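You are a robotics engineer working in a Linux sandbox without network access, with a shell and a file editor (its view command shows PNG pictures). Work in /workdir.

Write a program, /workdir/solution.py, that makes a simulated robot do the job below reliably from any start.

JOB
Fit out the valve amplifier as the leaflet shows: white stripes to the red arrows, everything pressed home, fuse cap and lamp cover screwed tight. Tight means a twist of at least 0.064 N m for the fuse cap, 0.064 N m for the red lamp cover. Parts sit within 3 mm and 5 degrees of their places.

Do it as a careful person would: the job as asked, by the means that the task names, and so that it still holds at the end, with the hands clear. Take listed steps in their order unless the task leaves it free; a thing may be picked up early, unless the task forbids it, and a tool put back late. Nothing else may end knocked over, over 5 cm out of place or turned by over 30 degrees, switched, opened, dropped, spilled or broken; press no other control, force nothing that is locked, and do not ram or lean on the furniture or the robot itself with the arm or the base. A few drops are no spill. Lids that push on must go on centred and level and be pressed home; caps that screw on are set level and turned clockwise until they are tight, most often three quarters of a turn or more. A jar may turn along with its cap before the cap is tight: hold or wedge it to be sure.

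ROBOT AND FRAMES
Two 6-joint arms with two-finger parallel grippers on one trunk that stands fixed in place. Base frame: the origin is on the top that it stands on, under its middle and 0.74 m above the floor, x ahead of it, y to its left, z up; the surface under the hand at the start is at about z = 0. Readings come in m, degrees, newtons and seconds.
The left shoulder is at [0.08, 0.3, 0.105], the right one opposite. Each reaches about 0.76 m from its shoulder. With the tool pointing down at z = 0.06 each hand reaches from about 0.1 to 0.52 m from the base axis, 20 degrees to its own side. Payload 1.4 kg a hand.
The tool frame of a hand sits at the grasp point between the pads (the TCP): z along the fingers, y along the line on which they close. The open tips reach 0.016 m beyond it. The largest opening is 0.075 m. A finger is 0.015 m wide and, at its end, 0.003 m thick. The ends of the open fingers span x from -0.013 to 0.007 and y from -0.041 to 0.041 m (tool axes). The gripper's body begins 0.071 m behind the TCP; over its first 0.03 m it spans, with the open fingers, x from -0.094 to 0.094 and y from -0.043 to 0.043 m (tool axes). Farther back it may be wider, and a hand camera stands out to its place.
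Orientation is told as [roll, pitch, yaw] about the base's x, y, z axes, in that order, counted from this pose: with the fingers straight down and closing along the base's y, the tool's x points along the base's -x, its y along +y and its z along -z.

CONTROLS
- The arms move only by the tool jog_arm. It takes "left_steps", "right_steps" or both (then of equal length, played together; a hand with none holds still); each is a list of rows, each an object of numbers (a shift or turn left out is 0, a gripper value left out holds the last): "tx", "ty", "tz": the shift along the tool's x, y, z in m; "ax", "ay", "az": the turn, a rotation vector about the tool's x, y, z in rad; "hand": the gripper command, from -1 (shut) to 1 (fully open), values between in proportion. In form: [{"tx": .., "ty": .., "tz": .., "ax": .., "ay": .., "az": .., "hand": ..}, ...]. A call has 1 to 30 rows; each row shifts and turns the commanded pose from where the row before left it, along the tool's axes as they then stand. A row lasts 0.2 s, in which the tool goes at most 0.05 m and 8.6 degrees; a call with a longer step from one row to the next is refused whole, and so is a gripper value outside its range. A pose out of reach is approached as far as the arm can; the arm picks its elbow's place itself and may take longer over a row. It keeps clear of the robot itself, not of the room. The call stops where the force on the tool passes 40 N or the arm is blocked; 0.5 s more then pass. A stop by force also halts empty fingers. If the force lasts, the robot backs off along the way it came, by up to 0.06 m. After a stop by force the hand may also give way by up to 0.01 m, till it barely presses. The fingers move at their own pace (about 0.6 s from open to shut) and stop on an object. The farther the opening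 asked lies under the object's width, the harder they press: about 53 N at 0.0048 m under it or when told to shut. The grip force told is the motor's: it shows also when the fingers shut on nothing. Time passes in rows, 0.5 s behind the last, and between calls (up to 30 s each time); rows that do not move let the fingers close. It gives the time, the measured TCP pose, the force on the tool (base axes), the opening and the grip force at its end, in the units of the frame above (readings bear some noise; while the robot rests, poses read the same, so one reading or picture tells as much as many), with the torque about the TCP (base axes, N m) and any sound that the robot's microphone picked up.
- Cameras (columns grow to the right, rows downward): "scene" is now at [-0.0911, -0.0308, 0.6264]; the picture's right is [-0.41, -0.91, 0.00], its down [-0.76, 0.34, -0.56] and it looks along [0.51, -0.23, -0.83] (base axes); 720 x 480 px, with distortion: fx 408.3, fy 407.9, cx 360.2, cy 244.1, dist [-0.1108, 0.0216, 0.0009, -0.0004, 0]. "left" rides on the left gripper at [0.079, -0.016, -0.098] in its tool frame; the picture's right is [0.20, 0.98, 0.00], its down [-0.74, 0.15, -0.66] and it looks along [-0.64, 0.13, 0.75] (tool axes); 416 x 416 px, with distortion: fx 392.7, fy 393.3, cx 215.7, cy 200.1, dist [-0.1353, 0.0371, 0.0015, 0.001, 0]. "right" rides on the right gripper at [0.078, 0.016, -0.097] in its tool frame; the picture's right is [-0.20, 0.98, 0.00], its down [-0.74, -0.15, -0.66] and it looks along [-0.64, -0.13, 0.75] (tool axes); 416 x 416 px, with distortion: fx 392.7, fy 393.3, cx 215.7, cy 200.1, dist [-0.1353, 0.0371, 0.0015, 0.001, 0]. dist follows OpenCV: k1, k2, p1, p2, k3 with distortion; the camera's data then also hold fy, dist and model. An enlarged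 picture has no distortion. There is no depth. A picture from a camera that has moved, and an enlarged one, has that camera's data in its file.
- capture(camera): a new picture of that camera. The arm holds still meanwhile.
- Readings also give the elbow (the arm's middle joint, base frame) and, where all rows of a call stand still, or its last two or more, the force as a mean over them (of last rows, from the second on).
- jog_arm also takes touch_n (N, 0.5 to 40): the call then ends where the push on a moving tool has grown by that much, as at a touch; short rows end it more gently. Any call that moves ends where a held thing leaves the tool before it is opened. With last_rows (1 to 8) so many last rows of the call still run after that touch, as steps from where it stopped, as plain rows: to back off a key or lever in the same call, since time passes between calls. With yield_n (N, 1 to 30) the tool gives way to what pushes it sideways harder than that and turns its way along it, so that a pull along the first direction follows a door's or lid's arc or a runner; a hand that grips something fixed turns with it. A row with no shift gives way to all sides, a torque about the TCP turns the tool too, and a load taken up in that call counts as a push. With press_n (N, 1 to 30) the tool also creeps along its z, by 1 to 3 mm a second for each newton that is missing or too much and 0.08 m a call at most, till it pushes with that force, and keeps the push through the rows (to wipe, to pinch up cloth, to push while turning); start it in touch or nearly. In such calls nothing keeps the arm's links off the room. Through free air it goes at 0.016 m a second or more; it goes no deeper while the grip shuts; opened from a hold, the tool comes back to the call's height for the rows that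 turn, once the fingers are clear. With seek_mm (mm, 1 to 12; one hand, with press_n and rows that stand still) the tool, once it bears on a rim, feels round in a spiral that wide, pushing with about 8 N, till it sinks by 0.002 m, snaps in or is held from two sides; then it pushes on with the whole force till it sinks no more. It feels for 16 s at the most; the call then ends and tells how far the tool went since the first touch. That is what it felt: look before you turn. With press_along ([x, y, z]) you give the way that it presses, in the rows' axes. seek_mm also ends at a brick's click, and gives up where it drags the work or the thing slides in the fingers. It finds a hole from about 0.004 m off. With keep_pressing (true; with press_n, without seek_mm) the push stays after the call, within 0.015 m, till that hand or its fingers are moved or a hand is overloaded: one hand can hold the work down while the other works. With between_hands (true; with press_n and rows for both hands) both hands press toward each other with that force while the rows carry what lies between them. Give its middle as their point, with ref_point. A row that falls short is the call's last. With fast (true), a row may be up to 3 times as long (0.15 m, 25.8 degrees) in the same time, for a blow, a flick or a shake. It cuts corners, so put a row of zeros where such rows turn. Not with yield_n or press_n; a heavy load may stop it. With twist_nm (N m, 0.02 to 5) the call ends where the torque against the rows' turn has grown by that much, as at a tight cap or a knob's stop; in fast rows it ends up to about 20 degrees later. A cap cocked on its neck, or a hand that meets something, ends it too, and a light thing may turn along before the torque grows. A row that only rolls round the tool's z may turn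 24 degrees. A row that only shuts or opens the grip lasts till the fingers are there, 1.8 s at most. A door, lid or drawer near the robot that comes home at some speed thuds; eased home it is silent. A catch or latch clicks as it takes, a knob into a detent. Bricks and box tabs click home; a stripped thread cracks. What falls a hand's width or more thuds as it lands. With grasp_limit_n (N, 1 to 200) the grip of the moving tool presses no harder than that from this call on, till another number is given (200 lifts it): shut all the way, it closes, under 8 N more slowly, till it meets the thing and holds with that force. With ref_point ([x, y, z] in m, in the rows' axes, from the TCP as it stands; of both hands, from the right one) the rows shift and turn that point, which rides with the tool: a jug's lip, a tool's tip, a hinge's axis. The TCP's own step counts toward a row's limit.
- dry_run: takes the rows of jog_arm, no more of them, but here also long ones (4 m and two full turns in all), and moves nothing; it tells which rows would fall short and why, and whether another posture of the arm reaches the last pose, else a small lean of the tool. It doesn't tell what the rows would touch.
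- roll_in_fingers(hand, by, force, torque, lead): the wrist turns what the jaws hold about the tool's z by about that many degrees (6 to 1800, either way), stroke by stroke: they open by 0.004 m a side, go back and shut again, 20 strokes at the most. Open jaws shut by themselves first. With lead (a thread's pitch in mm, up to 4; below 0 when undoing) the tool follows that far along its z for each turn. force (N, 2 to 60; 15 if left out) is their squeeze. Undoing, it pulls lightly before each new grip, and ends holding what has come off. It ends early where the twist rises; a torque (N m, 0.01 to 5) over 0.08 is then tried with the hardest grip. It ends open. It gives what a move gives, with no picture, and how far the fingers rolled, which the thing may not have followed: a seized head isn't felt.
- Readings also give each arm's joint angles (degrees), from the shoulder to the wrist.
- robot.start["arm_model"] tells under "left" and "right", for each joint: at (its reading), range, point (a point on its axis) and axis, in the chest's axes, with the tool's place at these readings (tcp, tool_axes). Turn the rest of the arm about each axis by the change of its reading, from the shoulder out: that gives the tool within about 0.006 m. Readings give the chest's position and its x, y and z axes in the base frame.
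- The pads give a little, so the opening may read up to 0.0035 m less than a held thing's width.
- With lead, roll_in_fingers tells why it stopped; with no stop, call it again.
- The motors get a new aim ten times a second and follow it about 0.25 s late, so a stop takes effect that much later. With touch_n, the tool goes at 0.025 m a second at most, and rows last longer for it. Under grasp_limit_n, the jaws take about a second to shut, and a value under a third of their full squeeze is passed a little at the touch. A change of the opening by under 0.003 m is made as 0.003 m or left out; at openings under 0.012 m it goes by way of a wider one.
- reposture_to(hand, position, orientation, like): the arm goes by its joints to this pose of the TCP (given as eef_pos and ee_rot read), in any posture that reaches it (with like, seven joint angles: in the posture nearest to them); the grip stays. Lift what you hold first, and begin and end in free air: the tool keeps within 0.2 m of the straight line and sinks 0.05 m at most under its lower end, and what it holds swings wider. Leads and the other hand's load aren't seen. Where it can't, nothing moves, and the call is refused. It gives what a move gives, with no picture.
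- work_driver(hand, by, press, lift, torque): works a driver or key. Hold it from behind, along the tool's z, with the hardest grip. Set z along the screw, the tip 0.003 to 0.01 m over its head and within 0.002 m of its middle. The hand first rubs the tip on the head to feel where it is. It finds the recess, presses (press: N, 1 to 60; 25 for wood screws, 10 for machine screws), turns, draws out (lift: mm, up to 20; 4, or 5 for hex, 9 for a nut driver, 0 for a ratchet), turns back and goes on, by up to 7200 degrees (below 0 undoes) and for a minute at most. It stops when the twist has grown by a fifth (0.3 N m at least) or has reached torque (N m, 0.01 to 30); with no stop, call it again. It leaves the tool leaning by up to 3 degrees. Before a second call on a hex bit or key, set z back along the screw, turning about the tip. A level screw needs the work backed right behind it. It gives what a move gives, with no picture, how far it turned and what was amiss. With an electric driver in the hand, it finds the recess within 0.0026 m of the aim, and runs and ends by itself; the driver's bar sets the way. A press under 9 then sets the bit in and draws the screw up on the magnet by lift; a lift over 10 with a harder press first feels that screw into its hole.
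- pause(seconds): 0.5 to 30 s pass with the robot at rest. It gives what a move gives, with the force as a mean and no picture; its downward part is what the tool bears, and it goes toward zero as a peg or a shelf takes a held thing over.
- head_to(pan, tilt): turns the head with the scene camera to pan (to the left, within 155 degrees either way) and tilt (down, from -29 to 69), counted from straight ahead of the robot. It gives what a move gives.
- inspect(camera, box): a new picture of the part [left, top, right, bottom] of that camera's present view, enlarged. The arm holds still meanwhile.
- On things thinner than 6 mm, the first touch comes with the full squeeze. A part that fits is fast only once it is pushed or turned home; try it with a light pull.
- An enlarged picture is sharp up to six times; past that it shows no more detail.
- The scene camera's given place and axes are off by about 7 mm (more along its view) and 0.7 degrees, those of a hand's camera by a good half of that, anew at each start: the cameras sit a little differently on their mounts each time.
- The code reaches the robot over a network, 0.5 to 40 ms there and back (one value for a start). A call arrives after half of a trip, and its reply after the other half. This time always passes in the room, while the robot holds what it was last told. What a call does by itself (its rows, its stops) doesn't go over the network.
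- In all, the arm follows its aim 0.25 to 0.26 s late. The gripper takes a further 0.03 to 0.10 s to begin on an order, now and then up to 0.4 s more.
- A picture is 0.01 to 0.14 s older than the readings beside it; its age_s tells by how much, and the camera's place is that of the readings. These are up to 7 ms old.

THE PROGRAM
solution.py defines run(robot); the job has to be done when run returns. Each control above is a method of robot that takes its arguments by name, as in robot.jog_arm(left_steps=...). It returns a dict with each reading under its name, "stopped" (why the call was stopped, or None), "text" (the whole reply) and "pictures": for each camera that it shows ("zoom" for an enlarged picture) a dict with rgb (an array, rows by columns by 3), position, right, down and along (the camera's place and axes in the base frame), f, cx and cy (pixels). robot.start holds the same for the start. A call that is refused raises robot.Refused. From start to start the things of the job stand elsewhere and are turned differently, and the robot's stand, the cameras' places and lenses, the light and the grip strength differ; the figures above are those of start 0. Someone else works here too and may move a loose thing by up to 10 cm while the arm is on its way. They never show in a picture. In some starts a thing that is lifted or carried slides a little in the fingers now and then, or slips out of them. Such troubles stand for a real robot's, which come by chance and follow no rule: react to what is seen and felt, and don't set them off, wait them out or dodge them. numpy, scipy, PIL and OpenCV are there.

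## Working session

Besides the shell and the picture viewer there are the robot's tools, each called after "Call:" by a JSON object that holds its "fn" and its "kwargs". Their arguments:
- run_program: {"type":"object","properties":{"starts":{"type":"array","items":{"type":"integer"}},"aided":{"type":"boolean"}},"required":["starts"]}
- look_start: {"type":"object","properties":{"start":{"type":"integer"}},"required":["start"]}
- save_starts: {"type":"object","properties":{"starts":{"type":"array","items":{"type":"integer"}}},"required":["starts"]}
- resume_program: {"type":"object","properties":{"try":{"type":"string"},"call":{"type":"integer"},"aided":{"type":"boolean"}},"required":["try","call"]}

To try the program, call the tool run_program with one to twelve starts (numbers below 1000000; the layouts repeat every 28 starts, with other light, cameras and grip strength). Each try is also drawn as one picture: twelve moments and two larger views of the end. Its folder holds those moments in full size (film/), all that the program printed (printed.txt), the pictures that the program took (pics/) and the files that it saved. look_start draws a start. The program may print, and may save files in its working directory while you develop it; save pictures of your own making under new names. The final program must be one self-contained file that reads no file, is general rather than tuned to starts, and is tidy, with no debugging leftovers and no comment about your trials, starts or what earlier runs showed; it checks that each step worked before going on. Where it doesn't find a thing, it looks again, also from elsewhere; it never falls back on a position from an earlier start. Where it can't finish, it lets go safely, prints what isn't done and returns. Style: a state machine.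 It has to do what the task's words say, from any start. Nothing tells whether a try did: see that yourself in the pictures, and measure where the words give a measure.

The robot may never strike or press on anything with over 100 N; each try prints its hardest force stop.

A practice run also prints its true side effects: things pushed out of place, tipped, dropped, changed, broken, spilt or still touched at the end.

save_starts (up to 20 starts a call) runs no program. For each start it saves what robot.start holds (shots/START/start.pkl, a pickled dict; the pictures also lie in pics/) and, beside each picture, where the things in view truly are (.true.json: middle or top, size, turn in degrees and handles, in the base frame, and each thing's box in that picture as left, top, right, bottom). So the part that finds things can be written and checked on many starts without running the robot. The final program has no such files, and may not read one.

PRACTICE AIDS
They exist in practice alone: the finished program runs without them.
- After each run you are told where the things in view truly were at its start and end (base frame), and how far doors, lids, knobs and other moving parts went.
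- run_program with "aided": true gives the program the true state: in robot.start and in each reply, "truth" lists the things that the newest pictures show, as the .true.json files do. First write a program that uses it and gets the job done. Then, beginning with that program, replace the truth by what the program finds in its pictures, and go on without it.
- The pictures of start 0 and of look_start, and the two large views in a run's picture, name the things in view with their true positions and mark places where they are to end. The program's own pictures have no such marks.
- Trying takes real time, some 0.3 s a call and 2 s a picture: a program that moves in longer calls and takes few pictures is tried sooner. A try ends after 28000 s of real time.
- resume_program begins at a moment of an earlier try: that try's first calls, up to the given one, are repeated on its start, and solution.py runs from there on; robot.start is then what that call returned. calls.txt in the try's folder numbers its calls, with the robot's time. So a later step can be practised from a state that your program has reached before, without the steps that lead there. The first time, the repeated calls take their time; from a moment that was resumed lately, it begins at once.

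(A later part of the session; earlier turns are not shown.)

```bash
cd /workdir; cat src/80_eyes.py; sed -n 58,72p src/85_hands.py
```

```text
# ----------------------------------------------------------------------------
# Moving the arms about, and looking
# ----------------------------------------------------------------------------

class Arms:
    """Moves one arm at a time among all that is known, with the other one parked."""

    def __init__(self, rig, bench):
        self.rig, self.bench = rig, bench
        self.side, self.held, self.grip = "right", None, None
        self.unexplored = [box(bench.site, (-0.2, -0.6, -0.1), (0.5, 0.6, 0.11))]

    def router(self, side, opening):
        on_tool, other = hand_spheres(side, opening), other_side(side)
        if self.held and side == self.side:
            spheres = self.held.spheres()
            on_tool = np.vstack([on_tool, np.column_stack([apply(self.grip, spheres[:, :3]), spheres[:, 3]])])
        return Router(side, self.bench.obstacles([self.held]) + self.unexplored + idle_arm(other, self.rig.joints(other)), on_tool)

    def move(self, side, goal, opening=None, tries=3):
        router = self.router(side, min(self.rig.width(side), opening or FULL_OPENING))
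        rows = router.rows(router.route(self.rig.joints(side), goal))
        self.rig.calibration.local[side] = 0.0
        try:
            self.rig.jog(side, rows, opening, fast=True)
        except Astray:
            if tries == 1:
                raise
            self.move(side, goal, opening, tries - 1)

    def park(self, side):
        if sweep(self.rig.joints(side), PARK) > 1:
            self.move(side, PARK)

    def park_both(self):
        for side in (self.side, other_side(self.side)):
            self.park(side)

    def can_reach(self, goal):
        try:
            self.router(self.side, self.rig.width(self.side)).route(self.rig.joints(self.side), goal)
        except Trouble:
            return False
        return True

    def travel(self, side, goal, opening=None):
        self.park(other_side(side))
        self.side = side
        self.move(side, goal, opening)

    def follow(self):
        """Brings the held part's pose up to date; returns the tool's."""
        tool = self.rig.tool(self.side)
        self.held.frame = tool @ self.grip
        return tool

    def views(self, side, point, distances):
        """Postures in which the hand's camera looks at a point from clear air, and its poses there."""
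        swing, slope, roll, distance = (grid.ravel() for grid in np.meshgrid(
            heading(circle(18)), np.array([5, 20, 35, 48]) * DEG, heading(circle(18)), distances))
        turns = axis_turn(2, swing) @ axis_turn(1, slope) @ axis_turn(2, roll) @ TOOL_DOWN
        cameras = pose(turns, point + distance[:, None] * (0.12 * turns[..., 1] - turns[..., 2]))
        joints = joints_for(side, cameras @ inverse(self.rig.calibration.mount(side)))
        good = np.flatnonzero(joint_margin(joints) > 6 * DEG)
        router = self.router(side, self.rig.width(side)) if self.held else empty_hand(side, FULL_OPENING, self.bench.obstacles() + self.unexplored)
        good = good[router.gaps(joints[good]) > 0.025]
        return joints[good], cameras[good]


class Eyes:
    """Keeps the bench and the calibration up to date from pictures."""

    def __init__(self, rig, bench, arms):
        self.rig, self.bench, self.arms = rig, bench, arms
        self.gains = {camera: np.ones(3) for camera in rig.lenses}
        self.unseen = np.zeros((0, 3))

    def screens(self, camera, without=(), fixtures=None):
        rig, solids = self.rig, list(self.bench.fixtures() if fixtures is None else fixtures)
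        solids += [solid for part in self.bench.parts if part.sure and part not in without for solid in part.solids()]
        solids += [solid for side in SIDES for solid in arm_solids(side, rig.joints(side))[:1 if side == camera else None]]
        fingers = [corners for side in SIDES for corners in finger_corners(rig.tool(side), rig.width(side))]
        return Screens([solid.corners() for solid in solids] + fingers)

    def sight(self, picture, without=(), fixtures=None):
        screens = self.screens(picture.camera, without, fixtures)
        gains = white_balance(picture, self.bench.site, screens)
        if gains is not None:
            self.gains[picture.camera] = gains
        return Sight(picture, self.gains[picture.camera], screens)

    def register(self, picture, reach):
        """Takes in the marks of the chassis that a picture shows; returns how many."""
        return self.rig.calibration.take_in(picture, self.screens(picture.camera), reach)

    # Calibrating

    def look_at_chassis(self):
        self.rig.turn_head(self.bench.chassis[:3, 3])
        return self.rig.look_closely("scene", apply(self.bench.chassis, [(x, y, DECK_Z) for x in (-0.09, 0.09) for y in (-0.17, 0.17)]))

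    def check_chassis(self):
        """Sees whether the chassis has been pushed."""
        if self.rig.calibration.seek_chassis(self.look_at_chassis(), self.screens("scene")):
            self.bench.push_chassis(self.rig.calibration.chassis)

    def calibrate(self):
        rig, bench = self.rig, self.bench
        if not self.register(self.look_at_chassis(), 0.025):
            raise Trouble("the chassis does not show clearly")
        for side in SIDES:
            bench.move_chassis(rig.calibration.chassis)
            self.calibrate_arm(side)
        rig.calibration.fix_chassis()
        bench.move_chassis(rig.calibration.chassis)

    def calibrate_arm(self, side):
        """Looks at the chassis in postures that differ as much as they can."""
        rig, used, pictures, good = self.rig, [], [], 0
        for y in (0.1, -0.1, 0.05, -0.05, 0.0, 0.1, -0.1, 0.05, -0.05):
            joints, cameras = self.arms.views(side, apply(self.bench.chassis, (0, y + 0.03 * SIDES[side], DECK_Z)), (0.22, 0.28, 0.36))
            if len(joints) and good < 5:
                novelty = np.min([np.minimum(abs(joints - before)[:, 3:], 50 * DEG).sum(1) for before in used], 0) if used else 0
                best = np.argmin(8 * cameras[:, 2, 3] + 4 * cameras[:, 2, 2] + sweep(joints, rig.joints(side)) / 10 - novelty / (30 * DEG))
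                used.append(joints[best])
                self.arms.travel(side, joints[best], FULL_OPENING)
                pictures.append(rig.look(side))
                good += self.register(pictures[-1], 0.025) > 0
        self.arms.park(side)
        rig.calibration.take_in_fingertips(pictures + [rig.look(side)], rig.width(side))
        if good < 2:
            raise Trouble(f"the {side} hand's camera does not find the chassis")

    # Finding parts

    def survey(self):
        """Goes over the whole mat with the head's camera."""
        rig, bench, wide, tiles = self.rig, self.bench, [], []
        for y in (-0.39, -0.165, 0.51, 0.285, 0.06):
            wide.append(rig.turn_head(apply(bench.site, (0, y, 0))))
            for x in (-0.23, 0, 0.24):
                tile = rig.look_closely("scene", apply(bench.site, [(x + u, y + v, 0.02) for u in (-0.12, 0.12) for v in (-0.113, 0.113)]), 0.05)
                if tile:
                    self.register(tile, 0.012)
                    tiles.append(tile)
        rig.calibration.head_moved()
        for picture in wide + tiles:
            rig.calibration.locate(picture)
        sights = [self.sight(picture, fixtures=bench.fixtures()[:-4]) for picture in wide + tiles]
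        bench.rack = fit_outline(sights, bench.rack, board_outline(RACK_HALF, RACK_TOP), "wood")
        bench.tray = fit_outline(sights, bench.tray, board_outline(TRAY_HALF, TRAY_TOP), "wood")
        bench.leaflet = fit_outline(sights, bench.leaflet, leaflet_outline, "pale")
        sights, screens = sights[len(wide):], self.screens("scene")
        for sight in sights:
            sight.screens = screens
        self.find_rack(max(sights, key=lambda sight: len(rack_holes(sight, bench.rack)[0])), 0.02)
        self.arms.unexplored, self.unseen = [], bench.ground_cells()
        self.take_stock(sights)

    def take_stock(self, sights):
        """Adds the missing parts that show to the bench, in the place of doubtful ones, and strikes off the ground that was seen."""
        bench = self.bench
        bench.parts = [part for part in bench.parts if part.sure or not any(sight.sees(part.middle) for sight in sights)]
        fuse = find_fuse(sights, bench) if bench.missing(FUSE) else None
        bench.parts += [fuse] if fuse else []
        kinds = KINDS
        while kinds:
            found = [part for part in find_parts(sights, bench, list(filter(bench.missing, kinds)))
                     if not any(overlap(part, other) or overlap(other, part) for other in bench.parts)]
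            bench.parts += found
            kinds = [kind for kind in KINDS if any(part.kind is kind and part.sure for part in found)]
        ranked = sorted((part for part in bench.parts if not part.suspect), key=lambda part: -part.quality - part.handled)
        spare = [part for kind in KINDS for part in [part for part in ranked if part.kind is kind][kind.count:]]
        bench.parts = [part for part in bench.parts if part not in spare]
        for sight in sights:
            pixels = sight.picture.project(self.unseen)
            bare = (sight.share(pixels, COLOURS.index("ground")) > 0.6) | (sight.picture.camera != "scene")
            self.unseen = self.unseen[~(bare & sight.picture.holds(pixels, 25) & sight.sees(self.unseen))]

    def review(self, picture, chosen=None):
        """Measures the loose parts that a hand's picture shows whole, gives up those that are gone, and takes in new ones."""
        sight = self.sight(picture)
        for part in self.bench.loose():
            sight.screens = self.screens(picture.camera, [part])
            whole = sight.sees(part.corners() + 0.002 * UP).mean() > 0.8 and picture.scale_at(part.middle) < 0.0009
            if part is chosen or whole and not part.examined and not part.in_rack:
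                met = refit(sight, self.bench, part)
                part.quality = max(met, part.quality)
                if met < DOUBTFUL * part.kind.least:
                    self.give_up(part)
        if chosen in self.bench.parts:
            self.bench.parts = [part for part in self.bench.parts if part is chosen or part.handled or not overlap(chosen, part)]
        sight.screens = self.screens(picture.camera)
        self.take_stock([sight])

    def give_up(self, part):
        """Strikes a part off the bench and marks the ground round it to be searched."""
        self.bench.parts.remove(part)
        self.bench.has_lost |= part.handled and beside(self.bench.deck, DECK_HALF, part.middle) < 0.03
        cells = self.bench.ground_cells()
        far = np.linalg.norm((self.unseen - part.middle)[:, :2], axis=1) >= 0.13
        self.unseen = np.vstack([self.unseen[far], cells[np.linalg.norm((cells - part.middle)[:, :2], axis=1) < 0.13]])

    def search(self):
        """Looks with a hand's camera at the likeliest ground not yet seen; returns whether there was any."""
        rig, bench = self.rig, self.bench
        sure = [solid for part in bench.parts if part.sure for solid in part.solids()]
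        while len(self.unseen):
            weights = bench.chance_of_parts(self.unseen) * (gaps(sure, self.unseen[:, None], 0.006, floor=False) > 0)
            for part in bench.parts:
                weights += (not part.sure) * 5 * (np.linalg.norm(self.unseen - part.middle, axis=1) < 0.025)
            apart = np.linalg.norm(self.unseen[:, None] - self.unseen, axis=-1)
            centre = np.argmax((apart < 0.07) @ weights)
            if weights[apart[centre] < 0.07].sum() < 2:
                break
            target, near, choices = self.unseen[centre], apart[centre] < 0.16, []
            screens = Screens([solid.corners() for solid in bench.fixtures() + sure])
            for side in SIDES:
                joints, cameras = self.arms.views(side, target, (0.24, 0.32))
                effort = sweep(joints, rig.joints(side)) / 60 + 0.1 * (side != self.arms.side)
                for index in np.argsort(effort + cameras[:, 2, 2])[:120:2]:
                    pixels = rig.lenses[side].project(self.unseen[near], cameras[index])
                    shows = rig.lenses[side].holds(pixels, 30) & (pixels[:, 1] < 280) & ~screens.hide(cameras[index, :3, 3], self.unseen[near])
                    choices.append((weights[near] @ shows * np.exp(-effort[index]), side, joints[index]))
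            gain, side, joints = max(choices, key=lambda choice: choice[0], default=(0, None, None))
            if gain > 1:
                self.arms.travel(side, joints, FULL_OPENING)
                picture = rig.look(side)
                self.register(picture, 0.008)
                self.review(picture)
                self.unseen = self.unseen[np.linalg.norm(self.unseen - target, axis=1) > 0.02]
                return True
            self.unseen = self.unseen[apart[centre] > 0.04]
        return False

    # Looking at the rack

    def find_rack(self, sight, doubt):
        """Measures the rack, which may be off by so much; returns whether enough of its holes show."""
        holes, pixels = rack_holes(sight, self.bench.rack)
        rack = self.rig.calibration.take_in_rack(sight.picture, self.bench.rack, holes, pixels, doubt) if len(holes) > 1 else None
        if rack is not None:
            self.bench.move_rack(rack)
        return rack is not None

    def look_at_rack(self, posture):
        """Measures the rack from above, past the held part, with the arm near to the posture in which it is to work there."""
        rig, arms, side = self.rig, self.arms, self.arms.side
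        holes = apply(self.bench.rack, np.insert(RACK_HOLES, 2, RACK_TOP + 0.002, axis=1))
        joints, cameras = arms.views(side, holes.mean(0), (0.24, 0.3))
        mount = rig.calibration.mount(side)
        points = apply(mount @ inverse(cameras), (holes[:, None] + 0.014 * circle(4)).reshape(-1, 3))
        hand = Screens(finger_corners(pose(), rig.width(side)) + [Part(arms.held.kind, arms.grip).corners()])
        lens, screens = rig.lenses[side], Screens([solid.corners() for solid in self.bench.obstacles([arms.held])])
        shows = lens.holds(lens.project(points, mount), 4) & ~hand.hide(mount[:3, 3], points)
        shows = shows.reshape(len(joints), -1, 4).all(-1)
        costs = abs(joints - posture) @ (3, 1, 1, 1, 2, 1) / (30 * DEG)
        near = np.argsort(costs - shows.sum(1))[:30]
        counts = [np.sum(shows[index] & ~screens.hide(cameras[index, :3, 3], holes)) for index in near]
        for index in near[np.argsort(costs[near] - 5 * np.sqrt(counts))][:9:4]:
            if arms.can_reach(joints[index]):
                arms.travel(side, joints[index])
                arms.follow()
                if self.find_rack(self.sight(self.look_with_hand()), 0.008):
                    return

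    # Looking at one part

    def look_with_hand(self):
        picture = self.rig.look(self.arms.side)
        self.register(picture, 0.008)
        return picture

    def look_at(self, part):
        """A sight of a part through the hand's camera, enlarged if the part is small."""
        sight = self.sight(self.look_with_hand(), [part])
        picture = self.rig.look_closely(self.arms.side, part.corners(), 0.018) if part.kind.length < 0.05 else None
        return self.sight(picture, [part]) if picture else sight

    def view(self, part):
        """Brings a hand's camera to a clear view of a part's side, and of its end if that tells which way round it is."""
        rig, choices = self.rig, []
        screens, slant = Screens([solid.corners() for solid in self.bench.obstacles([part])]), 0.6 if part.kind is SHIELD else 0.0
        for side, distances in itertools.product(SIDES, ((0.2, 0.26), (0.33, 0.4))):
            joints, cameras = self.arms.views(side, part.middle, distances)
            facing = unit(cameras[:, :3, 3] - part.middle) @ part.frame[:3, 2]
            costs = sweep(joints, rig.joints(side)) / 15 + (side != self.arms.side) + 4 * np.maximum(abs(abs(facing) - slant), 0.3 - slant / 3)
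            for index in np.argsort(costs)[:40]:
                upper_arm = Screens([idle_arm(side, joints[index])[0].corners()])
                hidden = np.any([some.hide(cameras[index, :3, 3], part.corners() + 0.002 * UP) for some in (screens, upper_arm)], 0).mean()
                choices.append((costs[index] + 10 * hidden + 15 * distances[0], side, joints[index]))
        if choices:
            _, side, joints = sorted(choices, key=lambda choice: choice[0])[min(7 * part.setbacks, len(choices) - 1)]
            self.arms.travel(side, joints, FULL_OPENING)

    def examine(self, part):
        self.view(part)
        self.review(self.look_with_hand(), part)
        if part not in self.bench.parts:
            raise Trouble(f"no {part.kind.name} shows where it was expected")
        part.examined = True

    def check(self, part):
        """Measures a part once more from just short of the hold on it."""
        bench, sight = self.bench, self.look_at(part)
        if part.in_rack:
            self.find_rack(sight, 0.005)
        met = refit(sight, bench, part, 0.002)
        if met < DOUBTFUL * part.kind.least and not part.seat and sight.sees(part.corners() + 0.002 * UP).mean() > 0.45:
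            part.examined = False
            raise Trouble(f"the {part.kind.name} does not show from above the hold")
        foot, axis = bench.rested(part)
        if met > part.kind.least and not part.seat:
            part.frame = self.rig.calibration.take_in_level(sight.picture, part.middle, foot[2] + axis[2] * part.kind.length / 2) @ part.frame

    def look_in_hand(self, target=None, level=None):
        """Measures how the part sits between the fingers, with its foot on the level if that is known.

        Returns the sight, which also takes in the target.
        """
        arms, rig, part = self.arms, self.rig, self.arms.held
        arms.follow()
        picture = self.look_with_hand()
        tool = arms.follow()
        if part.kind.length < 0.05:
            picture = rig.look_closely(arms.side, np.vstack([part.corners()] + ([] if target is None else [target])), 0.008) or picture
        sight = self.sight(picture, [part])
        if fit_held(sight, part, tool) < 0.5 * part.kind.least:
            raise Mistaken(f"what the fingers hold does not look like the {part.kind.name}")
        if level is not None:
            ray = part.frame[:3, 3] - sight.eye
            part.frame = shifted(part.frame, ray * np.clip((level - part.frame[2, 3]) / ray[2], -0.015, 0.015))
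        if part.kind.stripe:
            find_stripe(sight, part)
        arms.grip = inverse(tool) @ part.frame
        sight.screens = self.screens(arms.side, fixtures=[])
        return sight

    def find_holder(self, sight, kind, place):
        """Where the foot of a holder on the deck shows."""
        moves = 0.0018 * np.eye(6)[:2]
        frame, met = fit_edges(sight, kind, pose(place=place), place, moves)
        if met < kind.least:
            wider, better = fit_near(sight, kind, pose(place=place), place, moves, np.vstack([1.5 * circle(6), 3 * circle(12)])[:, :2])
            frame, met = (wider, better) if better > max(met + 0.15, kind.least + 0.05) else (frame, met)
        return frame[:3, 3] if met > DOUBTFUL * kind.least else place

    def find_seated(self, part):
        """A part in its seat as the hand's camera shows it from close by, or None where no such part shows."""
        sight = self.look_at(part)
        moves, starts = np.diag([0.001, 0.001, 0.0015, 1.5 * DEG, 1.5 * DEG, 0]), np.vstack([2 * circle(4), -1.5 * UP, 2.5 * UP])
        frame, met = fit_near(sight, part.kind, part.frame, part.frame[:3, 3], moves, starts @ np.eye(3, 6))
        if part.kind.length < 0.05 and met < part.kind.least:
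            tipped, better = fit_tipped(sight, part.kind, part.frame)
            frame, met = (tipped, better) if better > max(met + 0.15, part.kind.least) else (frame, met)
        seen = Part(part.kind, frame)
        if part.kind.stripe:
            find_stripe(sight, seen)
        return seen if met > 0.85 * part.kind.least else None
    def make_sure_of_hold(self):
        if not self.holds():
            raise Trouble(f"the {self.arms.held.kind.name} has slipped out of the fingers")

    def foot(self):
        return apply(self.rig.tool(self.arms.side), self.arms.grip[:3, 3])

    def push(self, force):
        return self.rig.push(self.arms.side, self.arms.grip[:3, 3], force)

    def lift(self, straight):
        """Draws the part straight up by so much, or else takes the best way into the clear; it is let go if it is stuck."""
        rig, side, part, start = self.rig, self.arms.side, self.arms.held, self.foot()[2]
        tool = rig.tool(side)
        way = straight * UP if straight else way_off(rig.calibration, self.arms.router(side, self.width), tool, HOVER)[0]
```

```bash
cd /workdir; cat src/70_plan.py
```

```text
# ----------------------------------------------------------------------------
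# Planning how a part gets to its seat, by way of rests where it is gripped anew
# ----------------------------------------------------------------------------

PARK = np.array([0, -45, 100, 20, 90, 0]) * DEG
SPINS = 24
SPIN_STEP = 2 * np.pi / SPINS
LEANS = np.array([0] + [sign * lean for lean in (8, 16, 24, 32, 40, 45, 50, 55, 60, 68, 79, 90, 105, 120) for sign in (1, -1)]) * DEG
FINGER_ROOM, PAD_GIVE, LEAST_GAP, LEAST_MARGIN, HOVER = 0.005, 0.001, 0.003, 3 * DEG, 0.035
HOPELESS, ARC_STEP = 20.0, 8 * DEG
DECK_RESTS = [(-0.066, -0.045), (0.03, 0.155), (0.0, -0.168)]
RACK_RESTS = [(-0.062, 0.0), (0.062, 0.0)]
TRAY_RESTS = [(x, y) for x in (-0.045, 0.02, 0.085) for y in (-0.04, 0.04)]


@functools.cache
def grasps_of(kind):
    """The ways to hold a part: for each the side, the opening and the tool's pose in the part's frame.

    The fingers close across the axis. With no lean they point down along it; the hand's camera is on the x side.
    """
    heights, solids, grasps = np.linspace(0, kind.length, 100), Part(kind, pose()).solids(), []
    for height, lean in itertools.product(np.array(kind.holds) * MM, LEANS):
        bite = np.clip(kind.radius_at(height) - 0.006, 0.002, 0.006)
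        tool = pose(axis_turn(1, lean) @ np.diag([1, -1, -1]), (0, 0, height)) @ pose(place=(0, 0, bite - TIP_Z))
        x, _, z = apply(inverse(tool), heights[:, None] * UP).T
        radius = kind.radius_at(heights[(z < TIP_Z) & (z > -0.04) & (x < FINGER_EDGE_X) & (x > finger_back(z))]).max()
        for side in SIDES:
            palm = hand_spheres(side, 0)
            palm = palm[palm[:, 2] < -0.06]
            if radius < kind.radius_at(height) + 0.0012 and gaps(solids, apply(tool, palm[:, :3]), palm[:, 3], floor=False) > 0.006:
                grasps.append((side, 2 * (kind.radius + FINGER_ROOM), tool))
    return grasps


def margins(calibration, side, joints):
    return joint_margin(joints - calibration.joint_errors(side, np.zeros(6)))


def empty_hand(side, opening, solids):
    """A router for the open hand while the other arm is parked."""
    return Router(side, solids + idle_arm(other_side(side), PARK), hand_spheres(side, opening))


def room_for(calibration, router, tools):
    """The gap round the arm at tool poses; -1 where it does not reach."""
    joints = joints_for(router.side, tools)
    good = margins(calibration, router.side, joints) > LEAST_MARGIN / 2
    room = np.full(good.shape, -1.0)
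    room[good] = router.gaps(joints[good])
    return room


def shut_gaps(solids, tools, widths):
    """How far the fingers stay from other things once they are shut to these widths."""
    shut, wide = hand_spheres("left", 0.0), hand_spheres("left", 1.0)
    fingers = (shut + (wide - shut) * np.asarray(widths)[..., None, None])[..., wide[:, 1] != shut[:, 1], :]
    return gaps(solids, apply(tools, fingers[..., :3]), fingers[..., 3], floor=False)


def way_off(calibration, router, tool, length):
    """The shift, between the fingers, by which the tool best gets clear from a pose, and the least gap on that way."""
    back, inward = -tool[:3, 2], unit((arm_root(router.side) - tool[:3, 3]) * (1, 1, 0))
    ways = np.array([back, back + 0.5 * UP, back + 2 * UP, UP, UP + 0.5 * inward, back + UP + inward, back + 0.5 * inward, back + 2 * inward])
    ways = length * unit(ways - np.outer(ways @ tool[:3, 1], tool[:3, 1]))
    shares = np.array([0.15, 0.4, 0.7, 1.0])
    room = room_for(calibration, router, shifted(tool, ways[:, None] * shares[:, None]))
    best = np.argmax(np.minimum(room, 0.002 + 0.01 * shares).sum(1) + 3 * np.minimum(room.min(1), 0.003) - 0.0002 * np.arange(len(ways)))
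    return ways[best], room[best].min()


def way_from(calibration, bench, part, side, opening, tool):
    """The same for the open hand, so far that it is well clear of the part."""
    router, hand = empty_hand(side, opening, bench.obstacles([part]) + part.solids()), hand_spheres(side, opening)
    way = None
    for length in (HOVER, 0.05, 0.065, 0.08):
        longer, room = way_off(calibration, router, tool, length)
        if way is not None and room < 0:
            break
        way = longer
        if gaps(part.solids(), apply(shifted(tool, way), hand[:, :3]), hand[:, 3], floor=False) > 0.009:
            break
    return way, room


@dataclass(eq=False)
class Rest:
    """A pose in which a part may be, but for its spin, and how far it has to be lifted from there."""

    frame: np.ndarray
    lift: float = 0.02
    cost: float = 0.0


class Hole(Rest):
    """A rest in the rack, which a valve finds as it does a seat."""

    rim = RACK_TOP - 0.002
    ledges, play, slide, slant = (rim,), 0.0008, 0.0065, 20 * DEG


@dataclass
class Pick:
    """How a part is taken: the open hand comes to the tool pose from that pose shifted by the way."""

    cost: float
    side: str
    opening: float
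    tool: np.ndarray
    way: np.ndarray


def rest_of(part):
    """The rest in which a part is, and its spin there."""
    if part.stands:
        return Rest(part.frame, max(part.depth + 0.007, 0.02)), 0
    frame = along_axis(part.frame[:3, 2], part.frame[:3, 3])
    return Rest(frame), round(heading((inverse(frame) @ part.frame)[:3, 0]) / SPIN_STEP)


def free_rests(bench, part, solids):
    """Places where a part can be put down: lying on the mat, standing on something flat, or in the rack."""
    kind, spots = part.kind, level_grid((0.1, 0.56), (-0.8, 0.7), 0.0, 0.025).reshape(-1, 3)
    spots = spots[on_mat(bench.site, spots, 0.08)]
    room = np.min([gaps(solids, spots[:, None] + height * UP, 0.0, floor=False) for height in (0.003, 0.03)], 0)
    reach = np.min([abs(np.linalg.norm(spots - arm_root(side) * (1, 1, 0), axis=1) - 0.3) for side in SIDES], 0)
    merit, rests = np.where((room > min(kind.length / 2 + 0.012, FAR - 0.001)) & (reach < 0.2), room - 0.1 * reach, -np.inf), []
    for _ in range(14):
        spot = spots[np.argmax(merit)]
        if np.isinf(merit.max()):
            break
        merit[np.linalg.norm(spots - spot, axis=1) < 0.08] = -np.inf
        feet, axes = bench.laid(kind, np.tile(spot, (12, 1)), heading(circle(12)))
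        rests += [Rest(along_axis(axis, foot), cost=0.2) for foot, axis in zip(feet, axes)]
        if kind.radius > 0.004 and not kind.stripe:
            rests.append(Rest(pose(place=spot), cost=0.1))
    raised = [Hole(bench.rack @ flat_pose(*hole, 0, RACK_FOOT), 0.032, 0.3) for hole in RACK_HOLES if kind.stripe]
    for frame, top, places in ((bench.chassis, DECK_Z, DECK_RESTS), (bench.rack, RACK_TOP, RACK_RESTS), (bench.tray, TRAY_TOP, TRAY_RESTS)):
        raised += [Rest(frame @ flat_pose(*place, 0, top), cost=0.3) for place in places if 0.006 < kind.radius < 0.012]
    above = [rest.frame[:3, 3] + (rest.lift - 0.02 + kind.radius + 0.012) * UP for rest in raised]
    return rests + list(itertools.compress(raised, gaps(solids, np.reshape(above, (-1, 1, 3)), kind.radius, floor=False) > 0.006))


def crowding(gap):
    return 0.8 * np.clip(1.3 - gap / 0.01, 0, 1) ** 2 + 0.15 * np.clip(1 - gap / 0.03, 0, 1)


class Reaches:
    """All the ways in which an arm can hold a part at some rests; the fields are arrays of equal length."""

    def __init__(self, calibration, solids, part, rests, grasps, slant=0.15):
        frames, lifts = np.reshape([rest.frame for rest in rests], (-1, 4, 4)), np.array([rest.lift for rest in rests])
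        holds = spun(np.arange(SPINS) * SPIN_STEP)[:, None] @ np.array([tool for _, _, tool in grasps])
        upward = np.einsum("ri,sgij->rsgj", frames[:, 2, :3], holds[..., :3, 1:3])
        level = (upward[..., 1] < -0.45) & (abs(upward[..., 0]) < slant)
        cameras = np.array([tool @ calibration.mount(side) for side, _, tool in grasps])[:, :3, 3]
        facing, rows = abs(unit(cameras - UP * part.kind.length / 2)[:, 2]), []
        hidden = 0.3 * (facing > END_ON) + 0.5 * (facing > np.cos(13 * DEG)) * bool(part.kind.stripe)
        for side, opening in sorted({grasp[:2] for grasp in grasps}):
            rest, spin, grasp = np.nonzero(level & [grasp[:2] == (side, opening) for grasp in grasps])
            tools = frames[rest] @ holds[spin, grasp]
            joints, above = (joints_for(side, shifted(tools, share * lifts[rest, None] * UP)) for share in (0, 1))
            margin = np.minimum(margins(calibration, side, joints), margins(calibration, side, above))
            good, router = np.flatnonzero(margin > LEAST_MARGIN), empty_hand(side, opening, solids)
            for batch in np.array_split(good, 1 + len(good) // 400):
                gap = router.gaps(joints[batch])
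                cost = crowding(gap) + 0.2 * np.clip(1 - margin[batch] / (15 * DEG), 0, 1) + 0.25 * (1 + tools[batch, 2, 2])
                cost += abs(tools[batch, 2, 1]) + hidden[grasp[batch]] + part.dislike(side, joints[batch])
                rows.append(np.column_stack([rest[batch], spin[batch], grasp[batch], cost, joints[batch]])[gap > LEAST_GAP])
        table = np.concatenate(rows)
        self.rest, self.spin, self.grasp = table[:, :3].T.astype(int)
        self.cost, self.joints = table[:, 3], table[:, 4:]

    def least(self, rows, count, values):
        """For each row and spin, the least of these ways' costs added to a table's values at the opposite spin."""
        best = np.full((count, SPINS), np.inf)
        np.minimum.at(best, rows, self.cost[:, None] + np.take_along_axis(values, (self.spin[:, None] - np.arange(SPINS)) % SPINS, 1))
        return best


def detour(posture, joints):
    """The cost of getting from where the arm is; it makes a new plan keep to the last one."""
    return 0.3 * np.tanh(sweep(posture, joints) / 8)


class TightSpot:
    """The search for some hold on a part that is too far away or too close to other things for the plain ones.

    A hold is given by the tool's three angles, the height on the part, how far the fingertips pass
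    its axis, where across the pads that lies, how much the way in is steeper than the tool, and how
    much nearer one finger comes to the part than the other.
    """

    def __init__(self, calibration, solids, part, side, posture, haste):
        self.calibration, self.part, self.side, self.posture, self.haste = calibration, part, side, posture, haste
        kind, self.router = part.kind, empty_hand(side, 0.0, solids)
        self.low = np.array([-75 * DEG, -60 * DEG, -np.pi, 0.018 if kind.stripe else 0.003, 0.0015, -0.01, 0.0, -kind.radius / 4])
        self.high = np.array([75 * DEG, 60 * DEG, np.pi, kind.length - 0.004, 0.008, 0.004, 1.5, kind.radius / 4])
        heights = np.union1d(kind.heights, np.linspace(0, kind.length, 9))[:, None, None]
        self.skin = apply(part.frame, (heights * UP + kind.radius_at(heights) * circle(12)).reshape(-1, 3))
        self.shut = hand_spheres(side, 0.0)
        self.parting = hand_spheres(side, 1.0) - self.shut

    def holds(self, values):
        """Tool poses, openings and ways in."""
        pitch, slant, roll, height, bite, across, steeper, aside = np.clip(values, self.low, self.high).T
        turn = axis_turn(2, heading(self.part.middle - arm_root(self.side))) @ axis_turn(1, pitch) @ axis_turn(0, slant)
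        pad = np.column_stack([np.maximum(across, finger_back(TIP_Z - bite) + 0.003), 0 * bite, TIP_Z - bite])
        tools = pose(turn @ axis_turn(2, roll) @ TOOL_DOWN, self.part.point(height)) @ pose(place=-pad)
        x, y, z = np.moveaxis(apply(inverse(tools), self.skin), -1, 0)
        between = (z < TIP_Z + 0.006) & (x < FINGER_EDGE_X + 0.006) & (x > finger_back(z) - 0.006)
        half = np.maximum(np.where(between, abs(y), 0).max(1), self.part.kind.radius_at(height))
        return shifted(tools, aside[:, None] * tools[:, :3, 1]), 2 * (half + 0.0035), HOVER * unit(steeper[:, None] * UP - tools[:, :3, 2])

    def rate(self, values):
        """How good holds are, and their least gaps."""
        tools, openings, ways = self.holds(values)
        skew = np.arcsin(np.minimum(abs(tools[:, :3, 1] @ self.part.frame[:3, 2]), 1))
        path = joints_for(self.side, shifted(tools, np.array([0, 0.5, 1])[:, None, None] * ways))
        good = (margins(self.calibration, self.side, path).min(0) > LEAST_MARGIN) & (openings < FULL_OPENING)
        good &= (skew < 25 * DEG) | (self.part.kind.length < 0.03)
        palm, room = self.shut[self.shut[:, 2] < -0.06], np.full(len(values), -1.0)
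        if good.any():
            self.router.on_tool = self.shut + self.parting * openings[good, None, None]
            room[good] = np.min([self.router.gaps(joints[good]) for joints in path] + [
                gaps(self.part.solids(), apply(tools[good], palm[:, :3]), palm[:, 3], floor=False),
                shut_gaps(self.router.solids, tools[good], 2 * self.part.kind.radius_at(values[good, 3]) - PAD_GIVE)], 0)
        merit = np.minimum(room, 0.007) + 0.8 * np.clip(values[:, 4], 0, 0.005) - 0.007 * np.minimum(skew, 100 * DEG - skew)
        bother = 0.01 * self.haste * detour(self.posture, path[2]) + 0.003 * self.part.dislike(self.side, path[0])
        bother -= 0.3 * np.minimum(own_arm_gaps(self.side, path[0]), 0)
        lean = np.arccos(np.clip(-tools[:, :3, 2] @ self.part.frame[:3, 2], -1, 1))
        if self.part.kind.length < 0.05:
            bother += 0.004 * np.clip(lean - 50 * DEG, 0, 50 * DEG) + 0.1 * abs(values[:, 3] - self.part.kind.holds[-1] * MM)
        return merit - np.nan_to_num(bother) - 0.002 * abs(tools[:, 2, 1]) - 0.6 * abs(values[:, 7]), room

    def picks(self):
        """Some good holds that differ from one another; after setbacks, a light brush against other things is put up with."""
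        values = np.random.default_rng(self.part.setbacks).uniform(self.low, self.high, (6000, len(self.low)))
        least = 0.0005 - 0.001 * min(self.part.setbacks, 3)
        merits, found = self.rate(values)[0], []
        spread = (self.high - self.low) * (0.06, 0.06, 0.025, 0.15, 0.2, 0.2, 0.2, 0.2)
        while len(found) < 6 and merits.max() > -0.5:
            seed = values[np.argmax(merits)]
            merits[np.linalg.norm(values[:, :3] - seed[:3], axis=1) < 0.5] = -1
            found.append(seed + climb(lambda offsets, _: self.rate(seed + offsets)[0], spread, 8, 64))
        holds = zip(*self.rate(np.array(found)), *self.holds(np.array(found))) if found else ()
        return [Pick(HOPELESS / 2 - 100 * merit, self.side, opening, tool, way) for merit, room, tool, opening, way in holds if room > least]


class Plan:
    """What it costs to bring a part to one of some seats, from each rest and each grasp, at each spin of its stripe.

    Rests keep clear of the later solids, which are those of the parts still to be seated.
    """

    def __init__(self, calibration, bench, part, seats, later):
        self.calibration, self.bench, self.part, self.seats, self.later = calibration, bench, part, seats, later
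        kind, solids = part.kind, bench.obstacles([part]) + later
        self.grasps = grasps_of(kind)
        self.rests = free_rests(bench, part, solids)
        between = Reaches(calibration, solids, part, self.rests, self.grasps)
        self.to_seat = np.full((len(self.grasps), SPINS), np.inf)
        ways = self.seat_ways(self.grasps)
        np.minimum.at(self.to_seat, (ways.grasp, ways.spin), ways.cost)
        if not kind.stripe:
            self.to_seat[:] = self.to_seat.min(1, keepdims=True)
        self.by_rest = np.full(self.to_seat.shape, np.inf)
        for _ in range(4):
            onward = between.least(between.rest, len(self.rests), np.minimum(self.to_seat, self.by_rest)[between.grasp])
            self.from_rest = np.minimum(onward, HOPELESS) + np.array([1 + rest.cost for rest in self.rests])[:, None]
            self.by_rest = between.least(between.grasp, len(self.grasps), self.from_rest[between.rest])

    def seat_ways(self, grasps):
        kind = self.part.kind
        rests = [Rest(seat.frame(self.bench.chassis), seat.lift) for seat in self.seats]
        ways = Reaches(self.calibration, self.bench.obstacles([self.part]), self.part, rests, grasps)
        lean = np.array([np.arctan2(-tool[0, 2], -tool[2, 2]) for _, _, tool in grasps])[ways.grasp]
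        ways.cost += (10 if kind in SCREWED else 4) * ((lean - 12 * DEG) / (45 * DEG)) ** 2
        foot = apply(inverse(np.array([tool @ self.calibration.mount(side) for side, _, tool in grasps])), [(0, 0, -self.seats[0].view)])[:, 0]
        ways.cost += 6 * np.maximum(-foot[:, 1] / foot[:, 2] - 0.36, 0)[ways.grasp]
        if kind.stripe:
            turn = abs(wrap(ways.spin * SPIN_STEP))
            ways.cost += np.where((turn < 50 * DEG) & (lean > -20 * DEG), 0.3 * turn, np.inf)
        return ways

    def pick(self, may_seat, rig, haste=1):
        """How the part is best taken from where it is, or None; the more haste, the nearer to where the arms stand."""
        rest, spin = rest_of(self.part)
        solids, postures = self.bench.obstacles([self.part]), {side: rig.joints(side) for side in SIDES}
        ways = Reaches(self.calibration, solids, self.part, [rest], self.grasps, 0.3)
        facing = abs(wrap(np.arange(SPINS) * SPIN_STEP)) < 1.5 * SPIN_STEP
        direct = may_seat & (facing | self.part.stripe_seen | (not self.part.kind.stripe))
        onward = np.minimum(np.where(direct, self.to_seat, np.inf), self.by_rest)
        now = np.array([postures[side] for side, _, _ in self.grasps])[ways.grasp]
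        costs = ways.cost + onward[ways.grasp, (ways.spin - spin) % SPINS] + haste * detour(now, ways.joints)
        for index in np.argsort(costs)[:min(25, np.sum(costs < HOPELESS))]:
            side, opening, _ = self.grasps[ways.grasp[index]]
            tool = tool_pose(side, ways.joints[index])
            way, room = way_from(self.calibration, self.bench, self.part, side, opening, tool)
            width = 2 * self.part.kind.radius_at(pinched(self.part.kind, inverse(tool) @ self.part.frame)[1]) - PAD_GIVE
            if min(room, shut_gaps(solids, tool, width)) > 0.002 and rig.would_reach(side, tool):
                return Pick(costs[index], side, opening, tool, way)
        picks = [pick for side in SIDES for pick in TightSpot(self.calibration, solids, self.part, side, postures[side], haste).picks()]
        return next((pick for pick in sorted(picks, key=lambda pick: pick.cost) if rig.would_reach(pick.side, pick.tool)), None)

    def puts(self, side, opening, grip, may_seat, may_rack):
        """The seats and rests for a part that is held so, best first, each with the part's pose there."""
        spin = heading(inverse(grip)[:3, 1]) + np.pi / 2
        whole, choices = round(spin / SPIN_STEP), []
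        if may_seat:
            turn = whole * SPIN_STEP if self.part.kind.stripe else spin
            ways = self.seat_ways([(side, opening, spun(-turn) @ inverse(grip))])
            costs = np.where((ways.spin == whole % SPINS) | (not self.part.kind.stripe), ways.cost, np.inf)
            choices += [(cost, self.seats[rest], self.seats[rest].frame(self.bench.chassis) @ spun(at * SPIN_STEP - turn))
                        for cost, rest, at in zip(costs, ways.rest, ways.spin)]
        solids = self.bench.obstacles([self.part])
        router = empty_hand(side, opening, solids)
        for rests, later in ((self.rests, self.later), (self.rests, []), (self.tipped_rests(), [])):
            ways = Reaches(self.calibration, solids + later, self.part, rests, [(side, opening, spun(-spin) @ inverse(grip))], 0.75)
            costs = ways.cost + (self.from_rest[ways.rest, (ways.spin - whole) % SPINS] if rests is self.rests else 0)
            choices += [(cost, rests[rest], rests[rest].frame @ spun(at * SPIN_STEP - spin))
                        for cost, rest, at in zip(costs, ways.rest, ways.spin) if may_rack or not isinstance(rests[rest], Hole)]
            for cost, place, frame in sorted((choice for choice in choices if np.isfinite(choice[0])), key=lambda choice: choice[0])[:40]:
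                column = shifted(frame @ inverse(grip), np.linspace(0, place.lift, 5)[:, None] * UP)
                if room_for(self.calibration, router, column).min() > 0.001:
                    yield place, frame
            choices = []

    def tipped_rests(self):
        """Poses on the mat from which the part falls over into a rest, for a hold that allows nothing better."""
        rests = []
        for rest, tip in itertools.product(self.rests, (-50 * DEG, -25 * DEG, 25 * DEG, 50 * DEG)):
            if abs(rest.frame[2, 2]) < 0.8 and (abs(tip) < 30 * DEG or self.part.kind.length < 0.05):
                frame = rest.frame @ pose(axis_turn(1, tip))
                middle = apply(rest.frame, UP * self.part.kind.length / 2) - apply(frame, UP * self.part.kind.length / 2)
                rests.append(Rest(shifted(frame, np.append(middle[:2], 0.0015 - Part(self.part.kind, frame).corners()[:, 2].min()))))
        return rests


def pressing_hold(calibration, bench, part):
    """How the fingertips best come down on the top of a part in its seat; or None."""
    kind = part.kind
    opening = 2 * (kind.radius_at(kind.length - 0.003) - 0.0045)
    tools = pose(axis_turn(1, LEANS[:11]) @ np.diag([1, -1, -1]), kind.length * UP) @ pose(place=-TIP_Z * UP)
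    grasps = [(side, opening, tool) for side in SIDES for tool in tools]
    ways = Reaches(calibration, bench.obstacles([part]), part, [Rest(part.frame, 0.01)], grasps)
    costs = ways.cost + 6 * (np.tile(LEANS[:11], 2)[ways.grasp] - 8 * DEG) ** 2
    for index in np.argsort(costs)[:25]:
        side = grasps[ways.grasp[index]][0]
        tool = tool_pose(side, ways.joints[index])
        way, room = way_from(calibration, bench, part, side, opening, shifted(tool, 0.004 * UP))
        if room > 0.002:
            return Pick(costs[index], side, opening, tool, way)
    return None


def turning_hold(calibration, bench, part):
    """The hold on a cap in which it can be turned farthest, and the tool's poses clockwise from there; or None for both."""
    spins, holds = -np.arange(0, 2 * np.pi - 0.01, ARC_STEP), []
    for side, opening, grasp in grasps_of(part.kind):
        tools = pose(place=part.frame[:3, 3]) @ spun(spins) @ grasp
        room = room_for(calibration, empty_hand(side, opening, bench.obstacles([part])), tools)
        joints = joints_for(side, tools)
        free = (room > 0.004) & (sweep(joints, np.roll(joints, 1, 0)) < 3) & (grasp[2, 2] < -0.6)
        free &= apply(grasp, TIP_Z * UP)[2] < part.kind.holds[0] * MM
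        for first in np.flatnonzero(free):
            arc = (first + np.arange(min(np.argmin(np.roll(free, -first)), 20))) % len(spins)
            if len(arc) > 3:
                cost = 20 / len(arc) + crowding(room[arc].min()) + 3 * (1 + grasp[2, 2]) + part.dislike(side, joints[first])
                holds.append((cost, side, opening, tools[arc]))
    for cost, side, opening, tools in sorted(holds, key=lambda hold: hold[0])[:25]:
        way, room = way_from(calibration, bench, part, side, opening, tools[0])
        if room > 0.002:
            return Pick(cost, side, opening, tools[0], way), tools
    return None, None
```

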